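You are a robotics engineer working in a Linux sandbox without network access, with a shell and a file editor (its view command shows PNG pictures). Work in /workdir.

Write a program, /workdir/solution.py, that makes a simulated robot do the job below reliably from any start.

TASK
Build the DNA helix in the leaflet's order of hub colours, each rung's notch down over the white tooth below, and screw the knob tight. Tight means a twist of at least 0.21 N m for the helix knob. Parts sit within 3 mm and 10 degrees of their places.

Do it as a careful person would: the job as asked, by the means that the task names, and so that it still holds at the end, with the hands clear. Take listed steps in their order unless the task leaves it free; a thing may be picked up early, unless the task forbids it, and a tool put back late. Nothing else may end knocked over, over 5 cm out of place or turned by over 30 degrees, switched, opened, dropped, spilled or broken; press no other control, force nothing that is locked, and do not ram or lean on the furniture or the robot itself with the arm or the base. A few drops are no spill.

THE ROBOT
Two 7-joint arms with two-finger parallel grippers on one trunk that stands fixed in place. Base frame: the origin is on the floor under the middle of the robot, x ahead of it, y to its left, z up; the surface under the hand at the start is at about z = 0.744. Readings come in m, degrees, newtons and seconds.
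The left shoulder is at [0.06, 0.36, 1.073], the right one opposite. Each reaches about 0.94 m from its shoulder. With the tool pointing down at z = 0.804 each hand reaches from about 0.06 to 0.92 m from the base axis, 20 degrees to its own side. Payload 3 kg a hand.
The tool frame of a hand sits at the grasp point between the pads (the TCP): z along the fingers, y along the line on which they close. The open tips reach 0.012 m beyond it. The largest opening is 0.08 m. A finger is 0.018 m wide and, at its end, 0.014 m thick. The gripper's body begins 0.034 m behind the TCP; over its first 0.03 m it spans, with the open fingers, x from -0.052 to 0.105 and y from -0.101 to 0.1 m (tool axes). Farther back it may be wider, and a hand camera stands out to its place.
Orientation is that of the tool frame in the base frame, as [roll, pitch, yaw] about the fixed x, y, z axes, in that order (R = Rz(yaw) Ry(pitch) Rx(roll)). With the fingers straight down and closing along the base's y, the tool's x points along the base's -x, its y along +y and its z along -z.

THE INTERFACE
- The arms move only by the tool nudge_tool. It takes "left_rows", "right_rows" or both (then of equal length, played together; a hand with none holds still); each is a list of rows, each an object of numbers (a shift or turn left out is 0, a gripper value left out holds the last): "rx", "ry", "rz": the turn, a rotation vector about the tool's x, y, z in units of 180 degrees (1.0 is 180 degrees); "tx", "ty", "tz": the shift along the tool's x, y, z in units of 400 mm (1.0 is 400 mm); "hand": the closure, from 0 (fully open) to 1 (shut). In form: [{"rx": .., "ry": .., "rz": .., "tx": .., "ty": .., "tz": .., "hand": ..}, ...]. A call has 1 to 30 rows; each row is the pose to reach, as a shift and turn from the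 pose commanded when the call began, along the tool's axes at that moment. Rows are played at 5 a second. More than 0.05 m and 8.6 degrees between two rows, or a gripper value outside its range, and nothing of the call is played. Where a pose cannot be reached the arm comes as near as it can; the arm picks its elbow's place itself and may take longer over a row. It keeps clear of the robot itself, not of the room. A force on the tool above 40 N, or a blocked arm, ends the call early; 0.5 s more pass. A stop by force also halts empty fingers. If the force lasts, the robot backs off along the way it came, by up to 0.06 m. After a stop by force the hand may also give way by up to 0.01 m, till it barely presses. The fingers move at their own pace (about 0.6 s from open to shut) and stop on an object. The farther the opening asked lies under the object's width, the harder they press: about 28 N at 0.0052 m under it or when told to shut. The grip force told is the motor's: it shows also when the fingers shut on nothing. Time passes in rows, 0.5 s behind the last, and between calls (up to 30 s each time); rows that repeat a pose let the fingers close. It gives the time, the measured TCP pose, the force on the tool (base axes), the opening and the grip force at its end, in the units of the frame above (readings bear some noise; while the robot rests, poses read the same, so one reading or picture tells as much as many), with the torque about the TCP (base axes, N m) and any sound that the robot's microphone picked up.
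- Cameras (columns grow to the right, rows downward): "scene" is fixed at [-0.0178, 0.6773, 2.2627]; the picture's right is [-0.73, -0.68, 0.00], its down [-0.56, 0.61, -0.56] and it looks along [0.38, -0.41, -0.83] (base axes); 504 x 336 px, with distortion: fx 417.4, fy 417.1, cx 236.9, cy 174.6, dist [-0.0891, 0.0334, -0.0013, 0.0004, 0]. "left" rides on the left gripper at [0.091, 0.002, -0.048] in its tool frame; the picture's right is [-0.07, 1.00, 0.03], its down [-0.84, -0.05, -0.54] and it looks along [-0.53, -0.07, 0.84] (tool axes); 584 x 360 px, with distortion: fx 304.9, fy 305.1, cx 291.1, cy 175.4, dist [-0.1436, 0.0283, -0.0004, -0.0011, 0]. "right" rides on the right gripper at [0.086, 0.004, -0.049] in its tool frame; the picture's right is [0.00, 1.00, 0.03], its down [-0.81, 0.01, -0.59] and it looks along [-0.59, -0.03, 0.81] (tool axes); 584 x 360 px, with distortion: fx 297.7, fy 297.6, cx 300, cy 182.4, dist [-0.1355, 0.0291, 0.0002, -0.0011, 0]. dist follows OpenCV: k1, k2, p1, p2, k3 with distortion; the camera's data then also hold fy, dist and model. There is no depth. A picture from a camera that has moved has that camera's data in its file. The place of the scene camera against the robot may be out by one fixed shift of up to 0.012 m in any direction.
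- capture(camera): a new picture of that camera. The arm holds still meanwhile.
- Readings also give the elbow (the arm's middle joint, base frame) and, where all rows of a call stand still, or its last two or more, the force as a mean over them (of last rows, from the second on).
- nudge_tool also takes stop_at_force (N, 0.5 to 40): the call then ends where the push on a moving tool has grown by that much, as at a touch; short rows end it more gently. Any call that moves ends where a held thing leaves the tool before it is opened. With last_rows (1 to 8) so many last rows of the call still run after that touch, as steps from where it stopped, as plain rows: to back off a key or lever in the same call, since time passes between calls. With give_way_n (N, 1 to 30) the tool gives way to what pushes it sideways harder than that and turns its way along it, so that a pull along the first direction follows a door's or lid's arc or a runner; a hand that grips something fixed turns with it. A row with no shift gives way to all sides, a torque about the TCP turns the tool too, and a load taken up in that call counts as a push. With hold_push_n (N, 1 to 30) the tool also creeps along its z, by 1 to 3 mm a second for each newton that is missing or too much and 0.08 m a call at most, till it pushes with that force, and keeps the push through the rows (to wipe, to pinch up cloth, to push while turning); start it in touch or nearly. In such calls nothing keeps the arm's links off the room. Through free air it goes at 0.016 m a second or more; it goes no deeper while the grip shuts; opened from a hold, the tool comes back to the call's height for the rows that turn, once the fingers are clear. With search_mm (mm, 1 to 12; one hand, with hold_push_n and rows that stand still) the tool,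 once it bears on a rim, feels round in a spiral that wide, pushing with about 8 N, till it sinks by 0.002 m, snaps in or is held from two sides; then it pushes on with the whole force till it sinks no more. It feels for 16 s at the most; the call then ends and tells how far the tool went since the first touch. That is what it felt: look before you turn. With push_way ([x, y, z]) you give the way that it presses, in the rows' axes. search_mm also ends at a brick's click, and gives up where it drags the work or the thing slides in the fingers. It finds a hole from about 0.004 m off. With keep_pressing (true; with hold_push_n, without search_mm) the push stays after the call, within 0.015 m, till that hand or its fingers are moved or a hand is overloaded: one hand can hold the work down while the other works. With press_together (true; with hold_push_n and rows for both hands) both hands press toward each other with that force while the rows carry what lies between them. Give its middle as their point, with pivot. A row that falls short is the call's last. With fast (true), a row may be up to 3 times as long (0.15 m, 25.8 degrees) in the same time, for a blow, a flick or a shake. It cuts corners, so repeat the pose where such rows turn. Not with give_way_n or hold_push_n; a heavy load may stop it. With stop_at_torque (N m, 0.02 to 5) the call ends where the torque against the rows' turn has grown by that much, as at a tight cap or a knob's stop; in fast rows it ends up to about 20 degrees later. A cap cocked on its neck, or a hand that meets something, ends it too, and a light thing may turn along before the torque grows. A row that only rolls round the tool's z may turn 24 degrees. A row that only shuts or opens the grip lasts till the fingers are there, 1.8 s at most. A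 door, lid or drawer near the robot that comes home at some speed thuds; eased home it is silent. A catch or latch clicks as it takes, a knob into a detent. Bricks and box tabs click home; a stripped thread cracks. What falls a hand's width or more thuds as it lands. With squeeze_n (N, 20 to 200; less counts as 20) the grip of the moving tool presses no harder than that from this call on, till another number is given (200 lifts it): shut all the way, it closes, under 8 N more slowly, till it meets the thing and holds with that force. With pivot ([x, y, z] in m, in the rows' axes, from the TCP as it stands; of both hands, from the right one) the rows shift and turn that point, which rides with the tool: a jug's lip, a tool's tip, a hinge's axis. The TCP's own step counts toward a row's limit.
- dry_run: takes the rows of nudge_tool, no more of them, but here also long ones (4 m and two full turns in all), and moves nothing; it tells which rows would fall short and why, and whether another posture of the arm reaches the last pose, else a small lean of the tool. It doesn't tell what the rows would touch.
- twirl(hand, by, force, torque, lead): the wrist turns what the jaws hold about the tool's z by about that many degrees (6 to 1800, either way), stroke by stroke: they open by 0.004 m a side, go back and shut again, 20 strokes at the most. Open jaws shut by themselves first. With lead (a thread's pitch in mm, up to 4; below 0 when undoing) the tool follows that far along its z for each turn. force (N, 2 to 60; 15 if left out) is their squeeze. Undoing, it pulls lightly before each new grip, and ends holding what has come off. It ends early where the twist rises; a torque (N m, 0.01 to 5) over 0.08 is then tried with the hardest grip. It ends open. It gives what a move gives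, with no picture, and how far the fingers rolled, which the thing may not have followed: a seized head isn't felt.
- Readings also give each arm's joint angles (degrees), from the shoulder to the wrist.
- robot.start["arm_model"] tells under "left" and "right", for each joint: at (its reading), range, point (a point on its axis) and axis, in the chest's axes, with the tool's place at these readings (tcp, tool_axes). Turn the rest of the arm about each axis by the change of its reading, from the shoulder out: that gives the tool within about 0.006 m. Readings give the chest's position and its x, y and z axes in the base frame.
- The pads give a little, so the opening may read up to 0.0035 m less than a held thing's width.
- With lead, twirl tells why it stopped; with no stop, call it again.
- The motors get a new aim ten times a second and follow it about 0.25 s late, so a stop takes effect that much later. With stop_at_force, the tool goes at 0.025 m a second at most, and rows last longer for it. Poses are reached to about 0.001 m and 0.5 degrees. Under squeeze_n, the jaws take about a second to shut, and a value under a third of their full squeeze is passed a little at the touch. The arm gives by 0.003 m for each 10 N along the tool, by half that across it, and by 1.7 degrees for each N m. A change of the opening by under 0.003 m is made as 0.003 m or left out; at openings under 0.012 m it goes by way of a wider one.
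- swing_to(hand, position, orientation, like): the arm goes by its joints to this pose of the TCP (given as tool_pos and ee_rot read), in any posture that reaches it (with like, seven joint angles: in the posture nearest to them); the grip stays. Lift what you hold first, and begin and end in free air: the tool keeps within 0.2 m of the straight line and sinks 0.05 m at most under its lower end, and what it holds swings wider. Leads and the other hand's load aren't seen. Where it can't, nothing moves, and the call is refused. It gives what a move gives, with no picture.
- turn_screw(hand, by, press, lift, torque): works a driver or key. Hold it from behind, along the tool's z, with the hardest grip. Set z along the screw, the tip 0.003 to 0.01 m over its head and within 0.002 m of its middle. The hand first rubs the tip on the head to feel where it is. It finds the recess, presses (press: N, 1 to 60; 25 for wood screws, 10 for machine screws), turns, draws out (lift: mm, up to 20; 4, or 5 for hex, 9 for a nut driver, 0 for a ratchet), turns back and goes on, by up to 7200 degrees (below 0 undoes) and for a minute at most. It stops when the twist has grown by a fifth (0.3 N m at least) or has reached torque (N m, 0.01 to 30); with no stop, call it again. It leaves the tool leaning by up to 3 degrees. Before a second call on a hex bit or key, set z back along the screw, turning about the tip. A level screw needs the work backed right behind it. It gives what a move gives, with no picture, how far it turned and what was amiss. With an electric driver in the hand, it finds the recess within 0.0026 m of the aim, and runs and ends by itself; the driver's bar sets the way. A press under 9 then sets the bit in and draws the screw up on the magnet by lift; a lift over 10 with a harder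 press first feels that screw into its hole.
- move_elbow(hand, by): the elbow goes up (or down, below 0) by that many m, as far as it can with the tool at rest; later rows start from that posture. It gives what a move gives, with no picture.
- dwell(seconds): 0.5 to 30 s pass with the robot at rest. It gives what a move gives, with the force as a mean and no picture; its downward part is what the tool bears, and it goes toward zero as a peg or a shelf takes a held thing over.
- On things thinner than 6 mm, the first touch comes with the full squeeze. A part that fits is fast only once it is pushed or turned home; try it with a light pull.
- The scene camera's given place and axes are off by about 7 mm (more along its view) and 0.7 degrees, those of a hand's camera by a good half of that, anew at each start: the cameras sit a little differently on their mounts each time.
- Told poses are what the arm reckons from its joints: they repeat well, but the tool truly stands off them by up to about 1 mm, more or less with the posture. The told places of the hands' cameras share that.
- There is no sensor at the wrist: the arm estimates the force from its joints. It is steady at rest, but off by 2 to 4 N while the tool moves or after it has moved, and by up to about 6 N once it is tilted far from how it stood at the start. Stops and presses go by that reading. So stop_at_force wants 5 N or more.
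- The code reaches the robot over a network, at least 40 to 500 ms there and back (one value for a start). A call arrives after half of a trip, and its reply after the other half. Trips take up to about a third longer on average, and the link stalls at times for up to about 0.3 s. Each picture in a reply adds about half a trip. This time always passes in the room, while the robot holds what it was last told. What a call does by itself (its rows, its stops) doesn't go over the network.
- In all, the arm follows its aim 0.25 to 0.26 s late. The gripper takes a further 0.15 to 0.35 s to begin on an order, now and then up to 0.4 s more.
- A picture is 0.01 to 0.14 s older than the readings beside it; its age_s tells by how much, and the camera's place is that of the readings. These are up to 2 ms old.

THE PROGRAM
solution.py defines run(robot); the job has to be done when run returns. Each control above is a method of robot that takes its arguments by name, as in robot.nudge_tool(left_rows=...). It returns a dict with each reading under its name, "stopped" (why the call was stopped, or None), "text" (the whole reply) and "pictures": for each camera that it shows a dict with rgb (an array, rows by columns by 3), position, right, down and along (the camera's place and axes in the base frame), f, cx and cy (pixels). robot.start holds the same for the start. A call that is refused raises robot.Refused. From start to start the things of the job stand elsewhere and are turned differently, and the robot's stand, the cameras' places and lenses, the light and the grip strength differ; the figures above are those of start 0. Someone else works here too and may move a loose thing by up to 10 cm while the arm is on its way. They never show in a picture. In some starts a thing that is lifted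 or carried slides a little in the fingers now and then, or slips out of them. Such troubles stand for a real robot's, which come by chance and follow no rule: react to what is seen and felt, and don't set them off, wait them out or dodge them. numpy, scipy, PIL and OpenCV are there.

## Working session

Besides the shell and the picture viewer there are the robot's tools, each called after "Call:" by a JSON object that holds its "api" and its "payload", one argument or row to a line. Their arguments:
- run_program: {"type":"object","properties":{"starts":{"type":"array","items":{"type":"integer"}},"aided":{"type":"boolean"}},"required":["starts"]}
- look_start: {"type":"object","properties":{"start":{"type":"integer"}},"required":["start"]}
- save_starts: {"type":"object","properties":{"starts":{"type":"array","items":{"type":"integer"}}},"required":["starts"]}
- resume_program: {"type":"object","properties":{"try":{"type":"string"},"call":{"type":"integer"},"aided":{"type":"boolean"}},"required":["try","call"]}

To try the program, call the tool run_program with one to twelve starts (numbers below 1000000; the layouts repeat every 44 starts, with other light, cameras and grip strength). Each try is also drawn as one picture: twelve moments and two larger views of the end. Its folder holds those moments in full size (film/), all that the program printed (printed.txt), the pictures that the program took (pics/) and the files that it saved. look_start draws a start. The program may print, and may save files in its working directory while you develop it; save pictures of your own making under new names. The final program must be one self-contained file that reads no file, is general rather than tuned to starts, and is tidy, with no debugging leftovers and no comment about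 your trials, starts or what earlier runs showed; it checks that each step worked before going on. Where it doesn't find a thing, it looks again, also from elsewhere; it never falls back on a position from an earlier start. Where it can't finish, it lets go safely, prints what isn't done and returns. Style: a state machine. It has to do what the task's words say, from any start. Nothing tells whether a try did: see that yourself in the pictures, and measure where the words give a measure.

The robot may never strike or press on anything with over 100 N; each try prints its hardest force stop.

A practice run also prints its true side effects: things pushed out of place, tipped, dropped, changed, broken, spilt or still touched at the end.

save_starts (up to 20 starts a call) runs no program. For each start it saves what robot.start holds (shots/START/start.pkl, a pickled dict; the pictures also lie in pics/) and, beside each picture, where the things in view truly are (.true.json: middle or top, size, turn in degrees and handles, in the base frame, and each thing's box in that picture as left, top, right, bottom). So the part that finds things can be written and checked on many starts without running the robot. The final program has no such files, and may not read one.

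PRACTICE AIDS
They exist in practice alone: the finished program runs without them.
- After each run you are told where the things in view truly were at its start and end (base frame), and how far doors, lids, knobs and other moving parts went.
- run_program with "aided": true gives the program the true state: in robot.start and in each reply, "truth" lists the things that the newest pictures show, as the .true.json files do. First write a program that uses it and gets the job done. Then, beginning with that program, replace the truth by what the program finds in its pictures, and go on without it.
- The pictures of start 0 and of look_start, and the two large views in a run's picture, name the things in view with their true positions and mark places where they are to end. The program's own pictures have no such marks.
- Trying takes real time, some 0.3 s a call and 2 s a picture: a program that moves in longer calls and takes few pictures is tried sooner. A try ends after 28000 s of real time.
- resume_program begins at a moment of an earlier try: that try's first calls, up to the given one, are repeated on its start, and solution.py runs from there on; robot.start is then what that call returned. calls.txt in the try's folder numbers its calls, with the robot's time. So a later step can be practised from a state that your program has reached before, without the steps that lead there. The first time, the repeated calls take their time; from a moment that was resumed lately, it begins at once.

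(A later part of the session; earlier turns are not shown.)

```bash
cd /workdir && sed -n 1,380p src/p4_job.py
```

```text
# ---------------------------------------------------------------------------- moving about
ABOVE = 0.05


class Crew:
    """The two arms in the room: routes, viewpoints, picking up and putting down."""

    def __init__(self, robot):
        readings = dict(robot.start)
        self.arms = [Arm(robot, readings, side) for side in ("left", "right")]
        self.room = Room()

    def other(self, arm):
        return self.arms[arm is self.arms[0]]

    def nearest_first(self, p):
        return sorted(self.arms, key=lambda arm: gap(arm.shoulder, p))

    def forward(self):
        """The bearing from the table's front edge to its back."""
        return bearing(self.room.sheet.R[:, 0]) if self.room.sheet else 0.0

    def bare_spots(self):
        """Places on the table in front of the stand, the freest first."""
        front = placed(self.room.stand.p, self.forward())
        spots = [front((-depth, side, 0.0)) for depth in (0.17, 0.2, 0.23)
                 for side in np.arange(-0.2, 0.21, 0.05)]
        obstacles = self.room.obstacles()

        def merit(spot):
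            room = obstacles.distance(np.array([spot, spot + UP * 0.01])).min()
            farthest = max(gap(spot, arm.shoulder) for arm in self.arms)
            return 4 * room - gap(spot, front.p) - 3 * max(farthest - 0.68, 0.0)

        return sorted(spots, key=merit, reverse=True)

    def route(self, arm, goal):
        """The cheapest free way to the goal by way of a few raised poses; None if there is none.
        With a load, height costs more."""
        obstacles, start, load = self.room.obstacles(), arm.aim, arm.load()
        ends = min(obstacles.clearance(pose, arm.opening, load) for pose in (start, goal))
        wanted = min(0.015, ends - 0.001)
        apart = min(0.04, arm.apart(start, self.other(arm)) - 0.002)
        front = self.room.stand.p - heading(self.forward()) * 0.22 if self.room.stand else goal.p
        vias = [start, goal, Pose(front, (start.yaw + goal.yaw) / 2, (start.tilt + goal.tilt) / 2)]
        vias += [pose.shifted(unit(arm.shoulder - pose.p) * 0.12) for pose in (start, goal)]
        nodes = [goal] + [via.at_height(self.room.table + height) for via in vias
                          for height in (0.07, 0.14, 0.25, 0.33)]

        def passable(pose):
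            return (arm.reaches(pose, -0.004) and arm.apart(pose, self.other(arm)) >= apart
                    and obstacles.clearance(pose, arm.opening, load) >= wanted)

        queue, done, serial = [(0.0, 0, 0.0, [start])], set(), count(1)
        while queue:
            _, _, cost, path = heappop(queue)
            here = path[-1]
            if here in done or len(path) > 1 and not all(map(passable, path[-2].towards(here, 0.015, 7))):
                continue
            if here is goal:
                return path[1:]
            done.add(here)
            for node in nodes:
                height = (here.p[2] + node.p[2]) / 2 - self.room.table
                more = cost + 0.02 + np.linalg.norm(node.p - here.p) * (1 + 10 * height * arm.holds())
                heappush(queue, (more + np.linalg.norm(goal.p - node.p), next(serial), more,
                                 path + [node]))
        return None

    def travel(self, arm, goal, within=0.004):
        other = self.other(arm)
        if other.held is None and arm.held is None and arm.apart(goal, other) < 0.08:
            self.park(other)
        path = self.route(arm, goal)
        if path is None and other.held is None:
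            self.park(other)
            path = self.route(arm, goal)
        if path is None:
            raise Trouble(f"no free way for the {arm.side} hand")
        arm.move(*path, step=0.04 if arm.held is None else 0.025, within=within)

    def park(self, arm):
        goal = Pose(np.array([0.33, 0.45 * arm.sign, self.room.table + 0.33]), 0.0)
        if arm.miss(goal) > 0.02:
            path = self.route(arm, goal)
            if path is None:
                raise Trouble(f"no free way back for the {arm.side} hand")
            arm.move(*path, within=0.01)

    def vantages(self, arm, target, stances):
        """Yields those of the stances (distance, yaw, tilt) that the arm can take, as poses
        from which nothing stands before the target."""
        obstacles = self.room.obstacles()
        for distance, yaw, tilt in stances:
            pose = arm.facing(target, distance, yaw, tilt)
            eye = pose.frame(arm.mount.p)
            sight = np.linspace(eye, target + unit(eye - target) * 0.09, 25)
            if (arm.reaches(pose, 0.01) and abs(eye[1] - self.room.stand.p[1]) < 0.52
                    and obstacles.clearance(pose, OPEN) > 0.02
                    and obstacles.distance(sight).min() > 0.004):
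                yield pose

    def look(self, arm, target, distances, turn=0.0, tilts=(0.0, 12.0, 25.0)):
        """Takes the camera to a good place, looking about this far round from straight out
        of the shoulder, and returns its shot; None if there is no such place."""
        yaw = bearing(target - arm.shoulder) + turn
        stances = [(distance, yaw + more, tilt) for more in (0, -20, 20) for distance in distances
                   for tilt in tilts]
        pose = next(self.vantages(arm, target, stances), None)
        if pose is None:
            return None
        self.travel(arm, pose)
        self.open_hand(arm)
        return arm.snap()

    def open_hand(self, arm):
        if arm.opening != OPEN:
            arm.spread(OPEN)

    def can_grip(self, arm, grip, thing, obstacles):
        """Whether the hand can come straight down to this grip, and go up again."""
        pose = arm.unwound(grip.on(thing))
        return (arm.reaches(pose, 0.002)
                and all(obstacles.clearance(pose.shifted(UP * rise), grip.opening) > 0.0013
                        for rise in (0.0, 0.012, 0.025, ABOVE)))

    def pick_up(self, arm, grip, thing):
        """Grips the thing and lifts it. False if it is no longer where it was seen."""
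        pose = arm.unwound(grip.on(thing))
        arm.spread(grip.opening)
        self.travel(arm, pose.shifted(UP * ABOVE), within=0.001)
        if thing.colour:
            fit = fit_thing([arm.view()], parts_of(thing), thing.frame, flat_spread(0.003, 3.0))
            if fit.seen > 60 and (fit.support < 0.3 or gap(fit.frame.p, thing.p) > 0.005):
                return False
        arm.move(pose.shifted(UP * 0.026), within=0.001)
        if arm.feel_to(pose) or arm.aim.p[2] - pose.p[2] < 0.0025:
            arm.spread(0.0)
            arm.held, arm.grip = thing, grip
        if not arm.holds():
            self.let_go(arm, grip.opening)
            return False
        self.room.remove(thing)
        arm.move(arm.aim.shifted(UP * ABOVE), step=0.012)
        self.check_hold(arm)
        return True

    def check_hold(self, arm):
        if not arm.holds():
            raise Trouble(f"the {arm.side} hand lost its load")

    def let_go(self, arm, opening):
        arm.spread(opening)
        arm.held = arm.grip = None
        arm.move(arm.aim.shifted(UP * ABOVE), step=0.012)

    def can_lay(self, arm, grip, thing, obstacles):
        outline = thing.frame((RUNG_CLOUD if thing.colour else KNOB_CLOUD)[:, :3])
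        return obstacles.distance(outline).min() > 0.028 and self.can_grip(arm, grip, thing, obstacles)

    def put_down(self, arm, target):
        """Lays the held thing down as the target says."""
        pose = arm.unwound(arm.grip.on(target))
        self.travel(arm, pose.shifted(UP * ABOVE))
        self.check_hold(arm)
        arm.move(pose.shifted(UP * 0.015), step=0.012)
        arm.feel_to(pose, step=0.0015, force=6.0)
        self.let_go(arm, arm.grip.opening)
        self.room.add(target)

    def layings(self, arm, grip, colour, obstacles):
        """Yields ways for a thing to lie on the bare table that suit this grip, the best first."""
        for spot, turn in product(self.bare_spots()[:9], (0, -25, 25, -50, 50)):
            target = Thing(spot, bearing(spot - arm.shoulder) + turn - grip.local.yaw, colour)
            if self.can_lay(arm, grip, target, obstacles):
                yield target

    def rise(self, arm):
        """Takes the hand straight up till it and its load are clear of everything."""
        obstacles = self.room.obstacles()
        for rise in np.arange(0.0, 0.3, 0.01):
            pose = arm.aim.shifted(UP * rise)
            if obstacles.clearance(pose, arm.opening, arm.load()) > 0.012:
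                break
        if rise:
            arm.feel_to(pose, step=0.005, force=15.0)

    def empty_hands(self):
        """Gets both hands clear, and lays what they hold on the table."""
        for arm in self.arms:
            arm.resume()
            if arm.held and not arm.holds():
                arm.spread(arm.grip.opening)
                arm.held = arm.grip = None
            self.rise(arm)
        for arm in self.arms:
            if arm.held:
                self.park(self.other(arm))
                target = next(self.layings(arm, arm.grip, arm.held.colour, self.room.obstacles()), None)
                if target is None:
                    raise Trouble("there is no free place on the table")
                self.put_down(arm, target)


# ---------------------------------------------------------------------------- the job
HOVER = 0.008
WANTED_TWIST = 0.3
PATIENCE = 60
CALIBRATION_STANCES = ((0.28, -70, -20.0), (0.28, -35, 15.0), (0.2, 0, -25.0), (0.26, 0, 22.0),
                       (0.2, 10, 0.0), (0.24, 45, -15.0), (0.2, 85, 5.0), (0.24, 120, -10.0))
Plan = namedtuple("Plan", "cost arm grip thing target")


class State(Enum):
    SURVEY = auto()
    CALIBRATE = auto()
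    READ = auto()
    MEASURE_STAND = auto()
    FETCH = auto()
    ALIGN = auto()
    THREAD = auto()
    CHECK_RUNG = auto()
    UNTHREAD = auto()
    RUN_DOWN = auto()
    TIGHTEN = auto()
    CHECK_KNOB = auto()
    RECOVER = auto()
    GIVE_UP = auto()
    DONE = auto()


class Job(Crew):
    """One method for each state; each returns the next state."""

    def __init__(self, robot):
        super().__init__(robot)
        self.calibrated = self.stand_measured = self.knob_on_rod = False
        self.order = self.placer = self.goal = self.misfit = None
        self.patience = PATIENCE

    def run(self, state=State.SURVEY):
        """Each step uses up patience, a trouble more of it; each part that is set renews it."""
        while state is not State.DONE:
            self.patience -= 1
            try:
                state = getattr(self, state.name.lower())()
            except Trouble as trouble:
                print(f"{state.name}: {trouble}")
                self.patience -= 4
                state = State.RECOVER
            if self.patience <= 0 and state is not State.DONE:
                state = State.GIVE_UP

    # ---- looking round
    def survey(self):
        room, views = self.room, []
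        for x, spread, yaw in ((0.6, 0.235, 0.0), (0.52, 0.15, 25.0), (0.66, 0.2, -20.0)):
            for arm in self.arms:
                for step, tilt in ((-0.04, -18.0), (0.04, -3.0)):
                    place = np.array([x + step, arm.sign * spread - 0.065, room.table + 0.375])
                    self.travel(arm, Pose(place, yaw * arm.sign, tilt))
                    self.open_hand(arm)
                    views.append((arm, arm.snap()))
            if self.take_stock(views):
                break
        if room.stand is None:
            raise Trouble("the stand is not to be seen")
        if not self.calibrated:
            return State.CALIBRATE
        if self.order is None:
            return State.READ
        if not self.stand_measured:
            return State.MEASURE_STAND
        if self.knob_on_rod:
            return State.RUN_DOWN
        return State.FETCH if len(room.rungs) + len(room.stack) >= RUNG_COUNT else State.CHECK_RUNG

    def take_stock(self, shots):
        """Finds all things in these shots, and tells whether nothing is missing."""
        room = self.room
        patch = (np.array([0.65, -0.08, room.table]), 0.33, 0.66)
        stands = find_discs([arm.develop(shot) for arm, shot in shots], *patch, BASE_PARTS)
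        if not stands:
            return False
        if room.stand is None or gap(stands[0], room.stand.p) > 0.005:
            room.stand, self.stand_measured = Thing(stands[0]), False
        views = [arm.develop(shot, room.screens()) for arm, shot in shots]
        room.trays = find_trays(views, *patch)
        sightings = [(np.linalg.norm(rung.p - view.frame.p), rung) for view in views
                     for rung in find_rungs(view, *patch, room.ground)]
        room.rungs, room.knob = [], None
        for _, rung in sorted(sightings, key=lambda sighting: sighting[0]):
            if room.is_free(rung.p, 0.028):
                room.rungs.append(rung)
        for place in find_discs(views, patch[0] + UP * TRAY_FLOOR / 2, *patch[1:], KNOB_PARTS):
            near = gap(place, room.stand.p) < 0.33 or any(gap(place, tray.p) < 0.27 for tray in room.trays)
            if room.knob is None and near and room.is_free(place, 0.025):
                room.knob = Thing(room.ground(place))
        if not self.calibrated:
            return len(room.rungs) >= RUNG_COUNT - 2 and len(room.trays) == 2
        return (len(room.rungs) + len(room.stack) == RUNG_COUNT and len(room.trays) == 2
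                and (room.knob is not None or self.knob_on_rod))

    def calibrate(self):
        """Feels the table's height, and finds how the cameras sit from views of the rungs."""
        room = self.room
        table = np.mean([self.feel_table(arm) for arm in self.arms])
        for thing in [room.stand, *room.trays, *room.rungs]:
            thing.p[2] += table - room.table
        room.table = table
        for arm in self.arms:
            nearest = sorted(room.rungs, key=lambda rung: gap(rung.p, arm.shoulder))[:3]
            middle = np.mean([rung.p for rung in nearest], axis=0)
            shots = [self.look(arm, middle, (distance, distance + 0.05, distance + 0.1),
                               turn * arm.sign, (tilt, tilt / 2))
                     for distance, turn, tilt in CALIBRATION_STANCES]
            for _ in range(2):
                views = [arm.develop(shot) for shot in shots if shot]
                fix, miss = fit_mount(views, [find_rungs(view, middle, 0.16, 0.16, room.ground)
                                              for view in views])
                arm.fix = arm.fix @ fix
            if miss > 0.6:
                arm.fix = placed(np.zeros(3))
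                raise Trouble(f"the {arm.side} camera's views do not agree")
        self.calibrated = True
        return State.SURVEY

    def feel_table(self, arm):
        spot = self.bare_spots()[0]
        pose = arm.unwound(Pose(spot + UP * 0.012, bearing(spot - arm.shoulder)))
        arm.spread(0.02)
        self.travel(arm, pose.shifted(UP * 0.04))
        for step in (0.002, 0.0006):
            if arm.feel_to(pose.shifted(-UP * 0.025), step, force=6.0):
                raise Trouble("the table is not to be felt")
            height = arm.tool().p[2] - 0.012
            arm.move(arm.aim.shifted(UP * 0.005))
        arm.move(pose.shifted(UP * 0.06))
        return height

    def read(self):
        room = self.room
        counts = Counter(rung.colour for rung in room.rungs)
        if counts.total() != RUNG_COUNT:
            raise Trouble(f"{counts.total()} rungs are to be seen")
        target = room.stand.p + (0.3, 0.0, HEADER_HEIGHT)
        votes = Counter()
        for attempt, arm in enumerate(np.repeat(self.nearest_first(target), 5)):
            turn = (0, 8, -8, 16, -16)[attempt % 5] - bearing(target - arm.shoulder)
            nearest = 0.3 + 0.02 * (attempt % 3) if attempt else 0.42
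            shot = self.look(arm, target, np.arange(nearest, 0.62, 0.025), turn + self.forward(),
                             (32.0, 26.0, 38.0))
            header = shot and find_header(arm.develop(shot), room.stand.p)
            if not header:
                continue
            target = header((0.0, -0.05, 0.0))
            reading = read_header(arm.develop(shot), header, counts)
            if reading:
                order, room.sheet = reading
                target = room.sheet((0.0, -0.05, 0.0))
                votes[order] += 1
                if 2 * votes[order] - votes.total() >= 2:
                    self.order = order
                    print("The leaflet's order:", ", ".join(order))
                    return State.SURVEY
        raise Trouble("the leaflet is not to be read")

    def measure_stand(self):
        """Finds the rod's place and the way that the topmost tooth points."""
        room, level = self.room, len(self.room.stack)
        views = self.views_of(room.seat(level))
        fit = fit_outline(views, BASE_PARTS + ROD_PARTS, room.stand.frame, flat_spread(0.004, 0.0))
        if fit.support < 0.3:
            raise Trouble("the stand is not where it was")
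        room.stand.p = fit.frame.p
        if level == 0:
            yaw = find_tooth(views, room.stand.p)
        else:
```

```bash
cd /workdir && sed -n 381,720p src/p4_job.py; cat dev.py; cat res.py off.py
```

```text
            top = find_threaded(views, self.place_of(level - 1), room.stand.p)
            yaw = top and upright(top).yaw - TWIST * (level - 1)
        if yaw is None:
            raise Trouble("the topmost tooth is not to be seen")
        room.stand.yaw, self.stand_measured = yaw, True
        return State.FETCH if len(room.rungs) + level >= RUNG_COUNT and not self.knob_on_rod else State.SURVEY

    def look_closely(self, thing):
        """The thing as a close look finds it, with its neighbours and tray brought up to date."""
        room, arm = self.room, self.nearest_first(thing.p)[0]
        views = []
        for turn in (0.0, 60.0 * arm.sign, -60.0 * arm.sign):
            shot = self.look(arm, thing.p, (0.2, 0.24, 0.28, 0.33), turn, (-8.0, 5.0, 18.0))
            if shot is None:
                continue
            views.append(arm.develop(shot, room.screens()))
            for tray in room.trays:
                fit = fit_outline(views, TRAY_PARTS, tray.frame, flat_spread(0.003, 1.0))
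                if fit.seen > 60 and fit.support > 0.35:
                    tray.p, tray.yaw = fit.frame.p, upright(fit.frame).yaw
            seen = find_rungs(views[-1], thing.p, 0.13, 0.13, room.ground)
            room.rungs = seen + [old for old in room.rungs
                                 if all(gap(old.p, new.p) > 0.028 for new in seen)]
            if thing.colour:
                found = [rung for rung in seen
                         if rung.colour == thing.colour and gap(rung.p, thing.p) < 0.028]
            else:
                fit = fit_outline(views, KNOB_PARTS, thing.frame, flat_spread(0.005, 0.0),
                                  reaches=(8, 5, 3, 2, 1.5))
                found = [Thing(fit.frame.p)] if len(views) > 1 and fit.support > 0.36 else []
                room.knob = found[0] if found else thing
            if found and len(room.rungs) + len(room.stack) <= RUNG_COUNT:
                return found[0]
        raise Trouble(f"the {thing.name} is not where it was")

    # ---- fetching
    def place_of(self, level):
        """The part of this level as it is to sit on the stand."""
        colour = self.order[level] if level < RUNG_COUNT else ""
        return Thing(self.room.seat(level), self.room.stand.yaw + TWIST * level, colour)

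    def hover(self, arm, grip, goal):
        """The pose that has the goal's part just over the rod's tip."""
        rise = self.room.table + ROD_TOP + HOVER - goal.p[2]
        return arm.unwound(grip.on(goal)).shifted(UP * rise)

    def can_lead(self, arm, grip, goal, margin):
        """Whether the hand can go with this grip all the way along the rod."""
        obstacles = self.room.obstacles(without=self.room.stand)
        seated = arm.unwound(grip.on(goal))
        return all(arm.reaches(pose, margin) and obstacles.clearance(pose, grip.opening) > margin
                   for pose in (seated, *seated.towards(self.hover(arm, grip, goal), 0.02, 90.0)))

    def placing_cost(self, arm, grip, goal):
        if not self.can_lead(arm, grip, goal, 0.003):
            return np.inf
        seated = arm.unwound(grip.on(goal))
        return (abs(arm.twist(seated)) / 200 + 5 * max(0.06 - arm.spare_reach(seated), 0.0)
                + self.watch_post(arm, grip, goal)[0])

    def placings(self, goal):
        """The (arm, grip) pairs that can bring the goal's part down the rod, the best first."""
        options = sorted(((min(self.placing_cost(arm, grip, way) for way in goal.turnings()), arm, grip)
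                          for arm in self.arms
                          for grip in (THREADING_GRIPS if goal.colour else [SCREWING_GRIP])),
                         key=lambda option: option[0])
        return [(arm, grip) for cost, arm, grip in options if cost < min(options[0][0] + 0.5, 10)]

    def watch_post(self, placer, grip, goal):
        """(cost, pose) for the other hand to see the held part and the rod from the side."""
        watcher, hub = self.other(placer), self.room.stand.p + UP * (ROD_TOP + HOVER + 0.008)
        hover, seated = self.hover(placer, grip, goal), placer.unwound(grip.on(goal))
        hand = hand_cloud(grip.width)
        spots = hover.frame(hand[:, :3])

        def cost(stance):
            distance, yaw, tilt = stance
            return abs(abs(yaw - hover.yaw) - 90) / 60 + 5 * (distance - 0.28) + abs(tilt - 32) / 60

        yaws = hover.yaw + np.outer((-1, 1), np.arange(45, 136, 15)).ravel()
        for stance in sorted(product((0.28, 0.32, 0.37, 0.43), yaws, (32.0, 42.0, 52.0)), key=cost):
            pose = watcher.facing(hub - UP * 0.03, *stance)
            eye = pose.frame(watcher.mount.p)
            sight = np.linspace(eye, hub + unit(eye - hub) * HUB_RADIUS, 40)
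            if (watcher.reaches(pose, 0.01)
                    and min(watcher.apart(pose, placer, held) for held in (hover, seated)) > 0.05
                    and np.min(np.linalg.norm(sight[:, None] - spots, axis=2) - hand[:, 3]) > 0.004
                    and next(self.vantages(watcher, hub - UP * 0.03, [stance]), None)):
                return cost(stance), pose
        return np.inf, None

    def plan_fetch(self, thing, placings):
        """How to take the thing: straight to the rod if a placing hand can grip it as it lies,
        else to a place on the table where one can. None if it is out of reach."""
        obstacles, emptied = self.room.obstacles(), self.room.obstacles(without=thing)

        def ways(arm, grip):
            free = [way for way in thing.turnings() if self.can_grip(arm, grip, way, obstacles)]
            return sorted(free, key=lambda way: abs(arm.twist(arm.unwound(grip.on(way)))))

        for arm, grip in placings:
            for way in ways(arm, grip):
                return Plan(-1.0, arm, grip, way, None)
        targets = list(self.layings(*placings[0], thing.colour, emptied))
        for grip, arm in product(carrying_grips(bool(thing.colour)), self.nearest_first(thing.p)):
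            for way, target in product(ways(arm, grip)[:1], targets):
                for turned_target in target.turnings():
                    if self.can_lay(arm, grip, turned_target, emptied):
                        return Plan(grip.cost, arm, grip, way, turned_target)
        return None

    def fetch(self):
        room, goal = self.room, self.place_of(len(self.room.stack))
        placings = self.placings(goal)
        if not placings:
            raise Trouble(f"no hand can bring the {goal.name} down the rod")
        things = [thing for thing in (*room.rungs, room.knob) if thing and thing.colour == goal.colour]
        if not things:
            raise Trouble(f"no {goal.name} is to be seen")
        thing = min(things, key=lambda thing: (self.plan_fetch(thing, placings) or (np.inf,))[0])
        plan = self.plan_fetch(self.look_closely(thing), placings)
        if plan is None:
            raise Trouble(f"the {goal.name} cannot be gripped")
        self.park(self.other(plan.arm))
        if not self.pick_up(plan.arm, plan.grip, plan.thing):
            raise Trouble(f"the {goal.name} did not come into the hand")
        if plan.target:
            self.put_down(plan.arm, plan.target)
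            return State.FETCH
        self.placer = plan.arm
        self.goal = min(goal.turnings(), key=lambda way: self.placing_cost(plan.arm, plan.grip, way))
        return State.ALIGN

    # ---- bringing a part down the rod
    def sight_held(self):
        """The held part's frame as the other hand's camera sees it beside the rod, and the
        level direction across that camera's line of sight."""
        placer, room, watcher = self.placer, self.room, self.other(self.placer)
        self.check_hold(placer)
        expected = placer.held_frame()
        fingers = moved(finger_parts(placer.grip.width, 0.001), placer.tool())
        shot = watcher.snap()
        if expected.p[2] > room.table + ROD_TOP:
            self.side, self.side_offset = rod_offset(watcher.develop(shot, fingers), room.stand.p, self.bare_rod())
            if self.side_offset is None:
                raise Trouble("the rod is not where it was")
        view = watcher.develop(shot)
        view.frame = Frame(view.frame.R, view.frame.p - self.side * self.side_offset)
        fit = fit_thing([view], parts_of(placer.held), expected,
                        (0.004, 0.0002, 0.003, 0.3, 4.0, 0.3), fingers)
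        if fit.support < 0.4:
            raise Trouble(f"the {placer.held.name} is not where it should be in the hand")
        return fit.frame

    def bare_rod(self):
        """The height from which the rod shows above the stack."""
        return self.goal.p[2] - self.room.table + 0.006

    def align(self):
        """Brings the held part over the rod, going by both hands' cameras."""
        placer, goal, foot = self.placer, self.goal, self.room.stand.p
        hover = self.hover(placer, placer.grip, goal)
        self.travel(placer, hover.shifted(UP * 0.02))
        placer.move(hover, step=0.01, within=0.001)
        self.check_hold(placer)
        self.travel(self.other(placer), self.watch_post(placer, placer.grip, goal)[1])
        for _ in range(7):
            held = self.sight_held()
            front, offset = rod_offset(placer.view(moved(parts_of(placer.held), held)), foot,
                                       self.bare_rod())
            if offset is None:
                raise Trouble("the rod is not where it was")
            rod = goal.p + np.linalg.solve(np.array([self.side, front, UP]), (0.0, offset, 0.0))
            local = Pose.of(held.inverse() @ placer.tool(), placer.grip.local.yaw)
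            placer.grip = replace(placer.grip, local=replace(placer.grip.local, p=local.p, tilt=local.tilt))
            if not self.can_lead(placer, placer.grip, goal, 0.001):
                raise Trouble(f"the {goal.name} has slid too far in the fingers")
            hover = self.hover(placer, placer.grip, replace(goal, p=rod))
            if (gap(held.p, rod) < 0.0006 and abs(hover.tilt - placer.aim.tilt) < 2.5
                    and abs(hover.p[2] - placer.aim.p[2]) < 0.003):
                return State.THREAD
            aim = hover.shifted(placer.aim.p - placer.tool().p)
            placer.move(aim.shifted(UP * 0.006), aim, step=0.003, within=0.0015)
        raise Trouble(f"the {goal.name} does not come over the rod")

    def thread(self):
        """Leads the held part down the rod, and lets go."""
        placer, goal = self.placer, self.goal
        tip = self.room.table + ROD_TOP
        seated = placer.aim.shifted(UP * (goal.p[2] - placer.held_frame().p[2]))
        placer.feel_to(seated.shifted(UP * (tip - 0.008 - goal.p[2])), step=0.0012, force=6.0)
        if self.sight_held().p[2] > tip - 0.0035:
            raise Trouble(f"the {goal.name} did not go on to the rod")
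        if goal.colour:
            if placer.aim.p[2] > seated.p[2] + 0.008:
                placer.feel_to(seated.shifted(UP * 0.008), step=0.005)
            placer.feel_to(seated, step=0.001, force=6.0)
        placer.spread(placer.grip.opening)
        placer.held = placer.grip = None
        placer.move(placer.aim.backed_off(0.075), step=0.012)
        self.knob_on_rod = not goal.colour
        return State.CHECK_RUNG if goal.colour else State.RUN_DOWN

    def check_rung(self):
        """Makes sure that the newest rung sits down over the tooth."""
        room, goal = self.room, self.place_of(len(self.room.stack))
        frame = None
        if self.placer:
            self.open_hand(self.placer)
            frame = find_threaded([self.placer.view()], goal, room.stand.p)
            self.placer = None
        room.stack.append(goal)
        frame = frame or find_threaded(self.views_of(goal.p), goal, room.stand.p)
        if frame and frame.p[2] - goal.p[2] < 0.0017 and abs(wrap(upright(frame).yaw - goal.yaw)) < 8:
            self.patience = PATIENCE
            return State.FETCH
        if frame:
            self.misfit = upright(frame, goal.colour)
            return State.UNTHREAD
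        room.stack.pop()
        raise Trouble("a rung is neither on the table nor on the rod")

    def views_of(self, target):
        """Views of a point on the rod's axis from several sides."""
        shots = [(arm, self.look(arm, target, (0.2, 0.23, 0.26, 0.3), turn, (10.0, 20.0, 0.0)))
                 for arm, turn in product(self.arms, (-45.0, 0.0, 45.0))]
        return [arm.develop(shot) for arm, shot in shots if shot]

    def unthread(self):
        """Grips the rung that sits wrongly, for it to be taken off the rod and set again."""
        rung = self.misfit
        for arm, grip in product(self.nearest_first(rung.p), THREADING_GRIPS):
            if self.can_lead(arm, grip, rung, 0.002):
                pose = arm.unwound(grip.on(rung))
                self.park(self.other(arm))
                arm.spread(grip.opening)
                self.travel(arm, pose.backed_off(0.075), within=0.001)
                arm.feel_to(pose)
                arm.spread(0.0)
                arm.held, arm.grip = rung, grip
                break
        self.room.stack.pop()
        self.stand_measured = False
        raise Trouble(f"the {rung.name} is not down over the tooth")

    # ---- the knob
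    def take_knob(self, turn):
        """Brings the open fingers round the knob on the rod, with this much of the wrist's
        clockwise travel in hand beyond the middle."""
        goal = self.place_of(RUNG_COUNT)
        arm = self.nearest_first(goal.p)[0]
        pose = arm.unwound(SCREWING_GRIP.on(goal))
        pose = replace(pose, yaw=pose.yaw - arm.twist(pose) + turn)
        self.park(self.other(arm))
        arm.spread(SCREWING_GRIP.opening)
        self.travel(arm, pose.shifted(UP * ABOVE), within=0.001)
        return arm, pose

    def run_down(self):
        """Spins the knob down with a squeeze so light that the fingers slip once it sits."""
        arm, pose = self.take_knob(0.0)
        if not arm.feel_to(pose.shifted(UP * 0.0075)):
            raise Trouble("the fingers do not get round the knob")
        rolled = 0.0
        for _ in range(5):
            asked = min(1440.0, 2340.0 - rolled)
            arm.call("twirl", hand=arm.side, by=asked, lead=1.25, force=8)
            rolled += arm.readings["fingers rolled"]
            if rolled > 2300 or arm.readings["fingers rolled"] < 90:
                break
        arm.resume()
        self.let_go(arm, SCREWING_GRIP.opening)
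        return State.TIGHTEN

    def tighten(self):
        """Turns the knob with the full grip, pressing the stand on to the table. The twist is
        the wrist's torque over what it reads in the same stroke with open fingers."""
        arm, pose = self.take_knob(60.0)
        if not arm.feel_to(pose):
            raise Trouble("the fingers do not get round the knob")

        def stroke(**options):
            for _ in range(24):
                arm.play([replace(arm.aim, yaw=arm.aim.yaw - 5.0)] * 3, **options)
                yield arm.reading("torque")[2]

        idle = np.mean(list(stroke()))
        arm.move(pose, within=0.001)
        arm.spread(0.0)
        arm.play([arm.aim] * 8, hold_push_n=10.0)
        twists = []
        for torque in stroke(hold_push_n=10.0):
            twists.append(torque - idle)
            if len(twists) >= 4 and np.mean(twists[-4:]) >= WANTED_TWIST:
                break
        self.twist = np.mean(twists[-4:])
        arm.spread(SCREWING_GRIP.opening)
        arm.resume()
        self.let_go(arm, OPEN)
        return State.CHECK_KNOB if self.twist >= WANTED_TWIST else State.TIGHTEN

    def check_knob(self):
        goal = self.place_of(RUNG_COUNT)
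        fit = fit_outline(self.views_of(goal.p), KNOB_PARTS[:1], goal.frame, (0.003, 0.003, 0.004, 0, 0, 0))
        if fit.support < 0.3 or fit.frame.p[2] - goal.p[2] > 0.002:
            raise Trouble("the knob is not down on the top rung")
        for arm in self.arms:
            self.park(arm)
        print(f"The helix is built, and the knob took a twist of {self.twist:.2f} N m.")
        return State.DONE

    # ---- when something has gone wrong
    def recover(self):
        self.placer = None
        self.empty_hands()
        return State.SURVEY

    def give_up(self):
        try:
            self.empty_hands()
            for arm in self.arms:
                self.park(arm)
        except Trouble as trouble:
            print(f"The hands are not clear: {trouble}")
        print(f"Not done: {RUNG_COUNT - len(self.room.stack)} rungs are still to be set, "
              "and the knob is not tight.")
        return State.DONE


def run(robot):
    Job(robot).run()


# ======================= development logging only (never part of the final file)
import pickle, time, traceback, inspect, builtins
np.set_printoptions(precision=4, suppress=True, linewidth=200)
_log = open('log.txt', 'w'); _T = {'truth': [], 'n': 0, 'job': None, 'clock': 0, 'state': ''}
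def L(*a):
    _log.write(f"[{_T['n']} {_T['clock']:.0f}s] " + ' '.join(str(x) for x in a) + '\n'); _log.flush()
def print(*a):
    L('PRINT', *a); builtins.print(f"[{_T['n']}]", *a)
def near_truth(p, name='helix rung'):
    T = [t for t in _T['truth'] if t['name'] == name]
    return min(T, key=lambda t: np.linalg.norm(np.array(t['centre']) - p - UP * .009)) if T else None
def brief(t): return None if t is None else f"{t['centre']} yaw {t['yaw']} tilt {t['tilt']} z {t['foot_top_z']}"
class Spy:
    def __init__(s, r): s.r = r; s.start = r.start; s.Refused = r.Refused
    def __getattr__(s, name):
        def f(**k):
            rep = getattr(s.r, name)(**k); _T['n'] += 1
            if rep.get('truth'):
                old = {(t['name'], tuple(t['centre'])) for t in _T['truth']}
                _T['truth'] = rep['truth']
            _T['clock'] = rep.get('clock', _T['clock'])
            if name == 'capture': L('  capture', k['camera'])
            else:
                h = k.get('hand') or ('left' if 'left_rows' in k else 'right')
                o = {a: b for a, b in k.items() if not a.endswith('rows')}
                L('   ', name[:5], h[0], len(k.get(h + '_rows', [])), o, rep[h + '_tool_pos'], rep[h + '_ee_rot'], 'F', rep[h + '_wrist_force'], 'T', rep[h + '_torque'], 'op', rep[h + '_opening'], ('STOP ' + rep['stopped'][:90]) if rep['stopped'] else '', [(t['yaw']) for n in ('helix knob', 'helix stand') for t in _T['truth'] if t['name'] == n] if _T['state'] == 'tighten' else '')
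                extra = [l for l in rep['text'].split('\n') if l and not l.startswith(('left', 'right', 'clock', 'chest', 'truth'))]
                if extra and (name != 'nudge_tool' or any(w in rep['text'] for w in ('sound', 'short', 'heard', 'sank'))): L('     TEXT', ' | '.join(extra)[:500])
            return rep
        return f
def spy_on(owner, name, after):
    real = owner[name] if isinstance(owner, dict) else getattr(owner, name)
    def f(*a, **k):
        r = real(*a, **k)
        try: after(r, *a, **k)
        except Exception: L('logfail', name, traceback.format_exc(limit=2))
        return r
    if isinstance(owner, dict): owner[name] = f
    else: setattr(owner, name, f)
def _state(name):
    real = getattr(Job, name)
    def f(self):
        _T['job'] = self; _T['state'] = name; L('STATE', name, 'level', len(self.room.stack))
        try: pickle.dump(_plain(self), open(f"st_{_T['n']:04d}_{name}.pkl", 'wb'))
        except Exception: L('nopickle', traceback.format_exc(limit=1))
        return real(self)
    setattr(Job, name, f)
def _enc(v):
    if isinstance(v, Arm): return ('Arm', v.side)
    if isinstance(v, Frame): return ('Frame', v.R, v.p)
    if isinstance(v, Pose): return ('Pose', v.p, v.yaw, v.tilt, v.roll)
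    if isinstance(v, Thing): return ('Thing', {k: _enc(x) for k, x in v.__dict__.items()})
    if isinstance(v, Grip): return ('Grip', {k: _enc(x) for k, x in v.__dict__.items()})
    if isinstance(v, Room): return ('Room', {k: _enc(x) for k, x in v.__dict__.items()})
    if isinstance(v, list): return [_enc(x) for x in v]
    return v
def _plain(job):
    return {'job': {k: _enc(v) for k, v in job.__dict__.items() if k != 'arms'},
            'arms': [{k: _enc(v) for k, v in a.__dict__.items() if k not in ('robot', 'readings')} for a in job.arms],
            'readings': {k: v for k, v in job.arms[0].readings.items() if k.startswith(('left_', 'right_', 'chest'))}, 'truth': _T['truth']}
for _s in State:
    if hasattr(Job, _s.name.lower()): _state(_s.name.lower())
G = globals()
def _stock(r, job, shots):
    R = job.room
    L('stock', r, len(R.rungs), 'rungs', len(R.trays), 'trays; stand', R.stand and R.stand.p, 'knob', R.knob and R.knob.p, 'true', brief(near_truth(np.zeros(3), 'helix knob')))
spy_on(Job, 'take_stock', _stock)
spy_on(Job, 'feel_table', lambda r, job, arm: L('table', arm.side, round(r, 4), brief(near_truth(np.zeros(3), 'helix stand'))))
spy_on(G, 'fit_mount', lambda r, v, s: L('mount', r[0].p, r[1], [len(x) for x in s]))
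spy_on(G, 'read_header', lambda r, *a: L('header', r and (''.join(c[0] for c in r[0]), r[1].p)))
spy_on(G, 'find_tooth', lambda r, v, foot: L('tooth', r, len(v), foot, brief(near_truth(foot, 'helix stand'))))
spy_on(G, 'rod_offset', lambda r, *a: L('rod', r[0], r[1] if r[1] is None else round(r[1] * 1000, 2)))
spy_on(Job, 'look_closely', lambda r, job, t: L('close', r.colour, r.p, round(r.yaw, 1), 'true', brief(near_truth(r.p, 'helix rung' if r.colour else 'helix knob'))))
spy_on(Job, 'pick_up', lambda r, job, arm, g, t: L('pick', r, arm.side, 'w', g.width, 'tilt', g.local.tilt, 'op', g.opening, 'cost', round(g.cost, 2), 'true', brief(near_truth(t.p + UP * .05, 'helix rung' if t.colour else 'helix knob'))))
def _fit(r, views, parts, frame, spread, screens=()):
    who = inspect.stack()[2].function
    if who != 'find_rungs':
        d = frame.inverse() @ r.frame
        L('fit', who, 'd', (d.p * 1000).round(1), Rotation.from_matrix(d.R).as_rotvec(degrees=True).round(1), 'sup', round(r.support, 2), r.seen, '| at', r.frame.p, round(bearing(r.frame.R[:, 0]), 1), 'true', brief(near_truth(r.frame.p, 'helix knob' if parts is KNOB_PARTS else 'helix rung')))
spy_on(G, 'fit_thing', _fit)
def _thr(r, views, goal, foot):
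    d = r and goal.frame.inverse() @ r
    L('threaded', goal.colour, len(views), d and ((d.p * 1000).round(1), Rotation.from_matrix(d.R).as_rotvec(degrees=True).round(1)), 'true', brief(near_truth(goal.p)), 'goal yaw', round(wrap(goal.yaw), 1))
spy_on(G, 'find_threaded', _thr)
def _lost(r, arm):
    if arm.held is not None and not r and not _T.get('lost'): _T['lost'] = 1; L('LOST', arm.held.name, arm.reading('opening'))
    if r: _T['lost'] = 0
spy_on(Arm, 'holds', _lost)
def _odd(r, job, shots):
    for t in _T['truth']:
        if t['name'] in ('helix rung', 'helix knob', 'helix stand') and t['tilt']: L('ODD', t['name'], brief(t))
spy_on(Job, 'take_stock', _odd)
spy_on(Job, 'tighten', lambda r, job: L('twist', job.twist, brief(near_truth(np.zeros(3), 'helix knob')), brief(near_truth(np.zeros(3), 'helix stand'))))
spy_on(Job, 'run_down', lambda r, job: L('rundown', brief(near_truth(np.zeros(3), 'helix knob')), brief(near_truth(np.zeros(3), 'helix stand'))))
_run = run
def run(robot):
    t0 = time.process_time()
    try: _run(Spy(robot))
    except Exception: L(traceback.format_exc()); builtins.print(traceback.format_exc()[-900:])
    L('END cpu', round(time.process_time() - t0)); builtins.print('calls', _T['n'], 'clock', _T['clock'])
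# res.py RUN CALL STATE [extra.py]: builds a dev solution.py that goes on from a pickled state
import sys,subprocess,glob
run,call,state=sys.argv[1],int(sys.argv[2]),sys.argv[3]
import os; at=int(os.environ.get("AT",call)); f=glob.glob(f"/workdir/runs/{run}*/st_{call:04d}_{state}.pkl")[0]; call=at
blob=open(f,'rb').read()
src=open('/workdir/off.py').read(); dec=src[src.index('def _dec'):src.index('def load_job')]
code=dec+f'''
_BLOB={blob!r}
def _resumed(robot):
    d = pickle.loads(_BLOB); _T['n'] = {call}; _T['truth'] = d['truth']
    arms = [Arm.__new__(Arm), Arm.__new__(Arm)]; readings = dict(d['readings']); readings.update({{k: v for k, v in robot.start.items() if k.startswith(('left_', 'right_', 'chest'))}})
    for a, s in zip(arms, d['arms']):
        a.__dict__.update({{k: _dec(v, arms) for k, v in s.items()}}); a.readings = readings; a.robot = robot
    real = Crew.__init__; Crew.__init__ = lambda s, r: None
    job = Job(robot); Crew.__init__ = real
    job.__dict__.update({{k: _dec(v, arms) for k, v in d['job'].items()}}); job.arms = arms
    return job
def _go(job): job.run(State['{state.upper()}'])
def _run(robot): _go(_resumed(robot))
'''
if len(sys.argv)>4: code+=open(sys.argv[4]).read()
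open('/workdir/tmp/extra.py','w').write(code)
subprocess.run(['/workdir/mk.sh','dev','/workdir/tmp/extra.py'])
print(f.split('/')[3],call)
# offline: rebuild a Job from a pickled state
exec(open('/workdir/vt.py').read())
def _dec(v, arms=None):
    if isinstance(v, list): return [_dec(x, arms) for x in v]
    if isinstance(v, tuple) and v and isinstance(v[0], str):
        k = v[0]
        if k == 'Arm': return arms[v[1] == 'right']
        if k == 'Frame': return Frame(v[1], v[2])
        if k == 'Pose': return Pose(*v[1:])
        if k in ('Thing', 'Grip', 'Room'): return globals()[k](**{a: _dec(b, arms) for a, b in v[1].items()})
    return v
def load_job(path):
    d = pickle.load(open(path, 'rb'))
    job = Job.__new__(Job); arms = [Arm.__new__(Arm), Arm.__new__(Arm)]
    for a, s in zip(arms, d['arms']):
        a.__dict__.update({k: _dec(v, arms) for k, v in s.items()}); a.readings = d['readings']
    job.__dict__.update({k: _dec(v, arms) for k, v in d['job'].items()}); job.arms = arms; job.truth = d['truth']
    return job
from PIL import Image
def load_shot(job, path, opening=0.08):
    pic = json.load(open(path[:-4] + '.json')); pic['rgb'] = np.array(Image.open(path).convert('RGB'))
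    arm = job.arms['right' in os.path.basename(path)]
    tool = told_frame(pic) @ arm.mount.inverse()
    return arm, (pic, moved(finger_parts(opening, 0.006), tool))
def load_view(job, path, screens=(), opening=0.08):
    arm, shot = load_shot(job, path, opening); return arm.develop(shot, screens)
```

```bash
cd /workdir && ls runs | tail -8; for s in 2 3 24; do echo == $s; grep -n "PRINT\|STATE" runs/018_start$s/log.txt | cut -c1-140 | head -60; done
```

```text
014_start0
015_start0
016_start0
017_start0
018_start2
018_start24
018_start25
018_start3
== 2
3:[2 0s] STATE survey level 0
17:[14 12s] STATE calibrate level 0
88:[78 117s] STATE survey level 0
102:[90 133s] STATE read level 0
112:[97 148s] PRINT The leaflet's order: red, blue, green, yellow, yellow, red, green, blue, red, yellow
113:[97 148s] STATE survey level 0
128:[110 167s] STATE measure_stand level 0
149:[129 196s] STATE fetch level 0
171:[147 223s] STATE align level 0
192:[161 243s] PRINT ALIGN: the red rung has slid too far in the fingers
193:[161 243s] STATE recover level 0
202:[169 261s] STATE survey level 0
218:[183 277s] STATE fetch level 0
238:[199 305s] STATE align level 0
267:[218 328s] STATE thread level 0
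273:[222 334s] PRINT THREAD: the red rung did not go on to the rod
274:[222 334s] STATE recover level 0
283:[230 351s] STATE survey level 0
299:[244 368s] STATE fetch level 0
325:[266 407s] STATE fetch level 0
345:[282 436s] STATE align level 0
372:[299 455s] STATE thread level 0
379:[303 461s] PRINT THREAD: the red rung did not go on to the rod
380:[303 461s] STATE recover level 0
389:[311 479s] STATE survey level 0
431:[349 528s] STATE fetch level 0
449:[363 560s] STATE align level 0
484:[385 584s] STATE thread level 0
490:[389 590s] PRINT THREAD: the red rung did not go on to the rod
491:[389 590s] STATE recover level 0
501:[398 610s] STATE survey level 0
517:[412 626s] STATE fetch level 0
535:[426 651s] STATE align level 0
554:[438 667s] STATE thread level 0
565:[447 687s] STATE check_rung level 0
571:[451 691s] STATE fetch level 1
597:[473 726s] PRINT FETCH: the left arm does not get to [ 0.444 -0.193  0.803]
598:[473 726s] STATE recover level 1
605:[479 732s] PRINT RECOVER: the left arm does not get to [ 0.454 -0.156  0.803]
606:[479 732s] STATE recover level 1
613:[485 738s] PRINT RECOVER: the left arm does not get to [ 0.454 -0.156  0.803]
614:[485 738s] STATE recover level 1
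621:[491 744s] PRINT RECOVER: the left arm does not get to [ 0.454 -0.156  0.803]
622:[491 744s] STATE recover level 1
629:[497 750s] PRINT RECOVER: the left arm does not get to [ 0.454 -0.156  0.803]
630:[497 750s] STATE recover level 1
637:[503 756s] PRINT RECOVER: the left arm does not get to [ 0.454 -0.156  0.803]
638:[503 756s] STATE recover level 1
645:[509 762s] PRINT RECOVER: the left arm does not get to [ 0.454 -0.156  0.803]
646:[509 762s] STATE recover level 1
653:[515 768s] PRINT RECOVER: the left arm does not get to [ 0.454 -0.156  0.803]
654:[515 768s] STATE recover level 1
661:[521 774s] PRINT RECOVER: the left arm does not get to [ 0.454 -0.156  0.803]
662:[521 774s] STATE recover level 1
669:[527 780s] PRINT RECOVER: the left arm does not get to [ 0.454 -0.156  0.803]
670:[527 780s] STATE recover level 1
677:[533 786s] PRINT RECOVER: the left arm does not get to [ 0.454 -0.156  0.803]
678:[533 786s] STATE recover level 1
685:[539 792s] PRINT RECOVER: the left arm does not get to [ 0.454 -0.156  0.803]
686:[539 792s] STATE give_up level 1
== 3
3:[2 0s] STATE survey level 0
17:[14 12s] STATE calibrate level 0
92:[82 121s] STATE survey level 0
106:[94 138s] STATE read level 0
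117:[102 149s] PRINT The leaflet's order: red, blue, green, yellow, yellow, red, green, blue, red, yellow
118:[102 149s] STATE survey level 0
132:[114 161s] STATE measure_stand level 0
153:[133 189s] STATE fetch level 0
176:[152 221s] STATE fetch level 0
196:[168 245s] STATE align level 0
215:[180 260s] STATE thread level 0
227:[190 282s] STATE check_rung level 0
233:[194 285s] STATE fetch level 1
261:[218 325s] STATE fetch level 1
282:[235 354s] STATE align level 1
327:[264 384s] STATE thread level 1
333:[268 390s] PRINT THREAD: the blue rung did not go on to the rod
334:[268 390s] STATE recover level 1
344:[277 409s] STATE survey level 1
360:[291 425s] STATE fetch level 1
379:[306 452s] STATE align level 1
390:[313 462s] STATE thread level 1
400:[321 480s] STATE check_rung level 1
406:[325 483s] STATE fetch level 2
432:[347 523s] STATE fetch level 2
452:[363 549s] STATE align level 2
463:[370 560s] STATE thread level 2
473:[378 577s] STATE check_rung level 2
479:[382 581s] STATE fetch level 3
498:[397 604s] STATE align level 3
520:[415 627s] PRINT ALIGN: the right arm does not get to [0.75  0.018 0.957]
521:[415 627s] STATE recover level 3
532:[425 645s] STATE survey level 3
548:[439 660s] STATE fetch level 3
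563:[450 681s] PRINT FETCH: the yellow rung did not come into the hand
564:[450 681s] STATE recover level 3
565:[450 681s] STATE survey level 3
581:[464 697s] STATE fetch level 3
600:[479 723s] STATE align level 3
607:[485 732s] PRINT ALIGN: the right arm does not get to [0.751 0.018 0.978]
608:[485 732s] STATE recover level 3
615:[491 744s] STATE survey level 3
631:[505 760s] STATE fetch level 3
649:[519 786s] STATE align level 3
656:[525 794s] PRINT ALIGN: the right arm does not get to [0.751 0.018 0.978]
657:[525 794s] STATE recover level 3
664:[531 807s] STATE survey level 3
680:[545 823s] STATE fetch level 3
700:[561 850s] STATE align level 3
707:[567 859s] PRINT ALIGN: the right arm does not get to [0.751 0.018 0.978]
708:[567 859s] STATE recover level 3
715:[573 871s] STATE survey level 3
731:[587 887s] STATE fetch level 3
751:[603 915s] STATE align level 3
758:[609 923s] PRINT ALIGN: the right arm does not get to [0.751 0.018 0.978]
759:[609 923s] STATE recover level 3
766:[615 935s] STATE survey level 3
782:[629 951s] STATE fetch level 3
802:[645 978s] STATE align level 3
809:[651 987s] PRINT ALIGN: the right arm does not get to [0.751 0.018 0.978]
== 24
3:[2 0s] STATE survey level 0
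43:[38 64s] STATE calibrate level 0
87:[77 168s] PRINT CALIBRATE: the left camera's views do not agree
88:[77 168s] STATE recover level 0
89:[77 168s] STATE survey level 0
131:[115 244s] STATE calibrate level 0
175:[154 343s] PRINT CALIBRATE: the left camera's views do not agree
176:[154 343s] STATE recover level 0
177:[154 343s] STATE survey level 0
219:[192 434s] STATE calibrate level 0
263:[231 534s] PRINT CALIBRATE: the left camera's views do not agree
264:[231 534s] STATE recover level 0
265:[231 534s] STATE survey level 0
307:[269 611s] STATE calibrate level 0
345:[304 704s] PRINT CALIBRATE: the left arm does not get to [0.722 0.005 0.901]
346:[304 704s] STATE recover level 0
347:[304 704s] STATE survey level 0
389:[342 798s] STATE calibrate level 0
398:[350 838s] PRINT CALIBRATE: the left arm does not get to [ 0.518 -0.126  0.792]
399:[350 838s] STATE recover level 0
400:[350 838s] STATE survey level 0
442:[388 938s] STATE calibrate level 0
451:[396 978s] PRINT CALIBRATE: the left arm does not get to [ 0.518 -0.126  0.792]
452:[396 978s] STATE recover level 0
453:[396 978s] STATE survey level 0
495:[434 1078s] STATE calibrate level 0
504:[442 1119s] PRINT CALIBRATE: the left arm does not get to [ 0.518 -0.126  0.792]
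505:[442 1119s] STATE recover level 0
506:[442 1119s] STATE survey level 0
548:[480 1218s] STATE calibrate level 0
557:[488 1260s] PRINT CALIBRATE: the left arm does not get to [ 0.518 -0.126  0.792]
558:[488 1260s] STATE recover level 0
559:[488 1260s] STATE survey level 0
601:[526 1359s] STATE calibrate level 0
610:[534 1400s] PRINT CALIBRATE: the left arm does not get to [ 0.518 -0.126  0.792]
611:[534 1400s] STATE give_up level 0
614:[536 1407s] PRINT Not done: 10 rungs are still to be set, and the knob is not tight.
```

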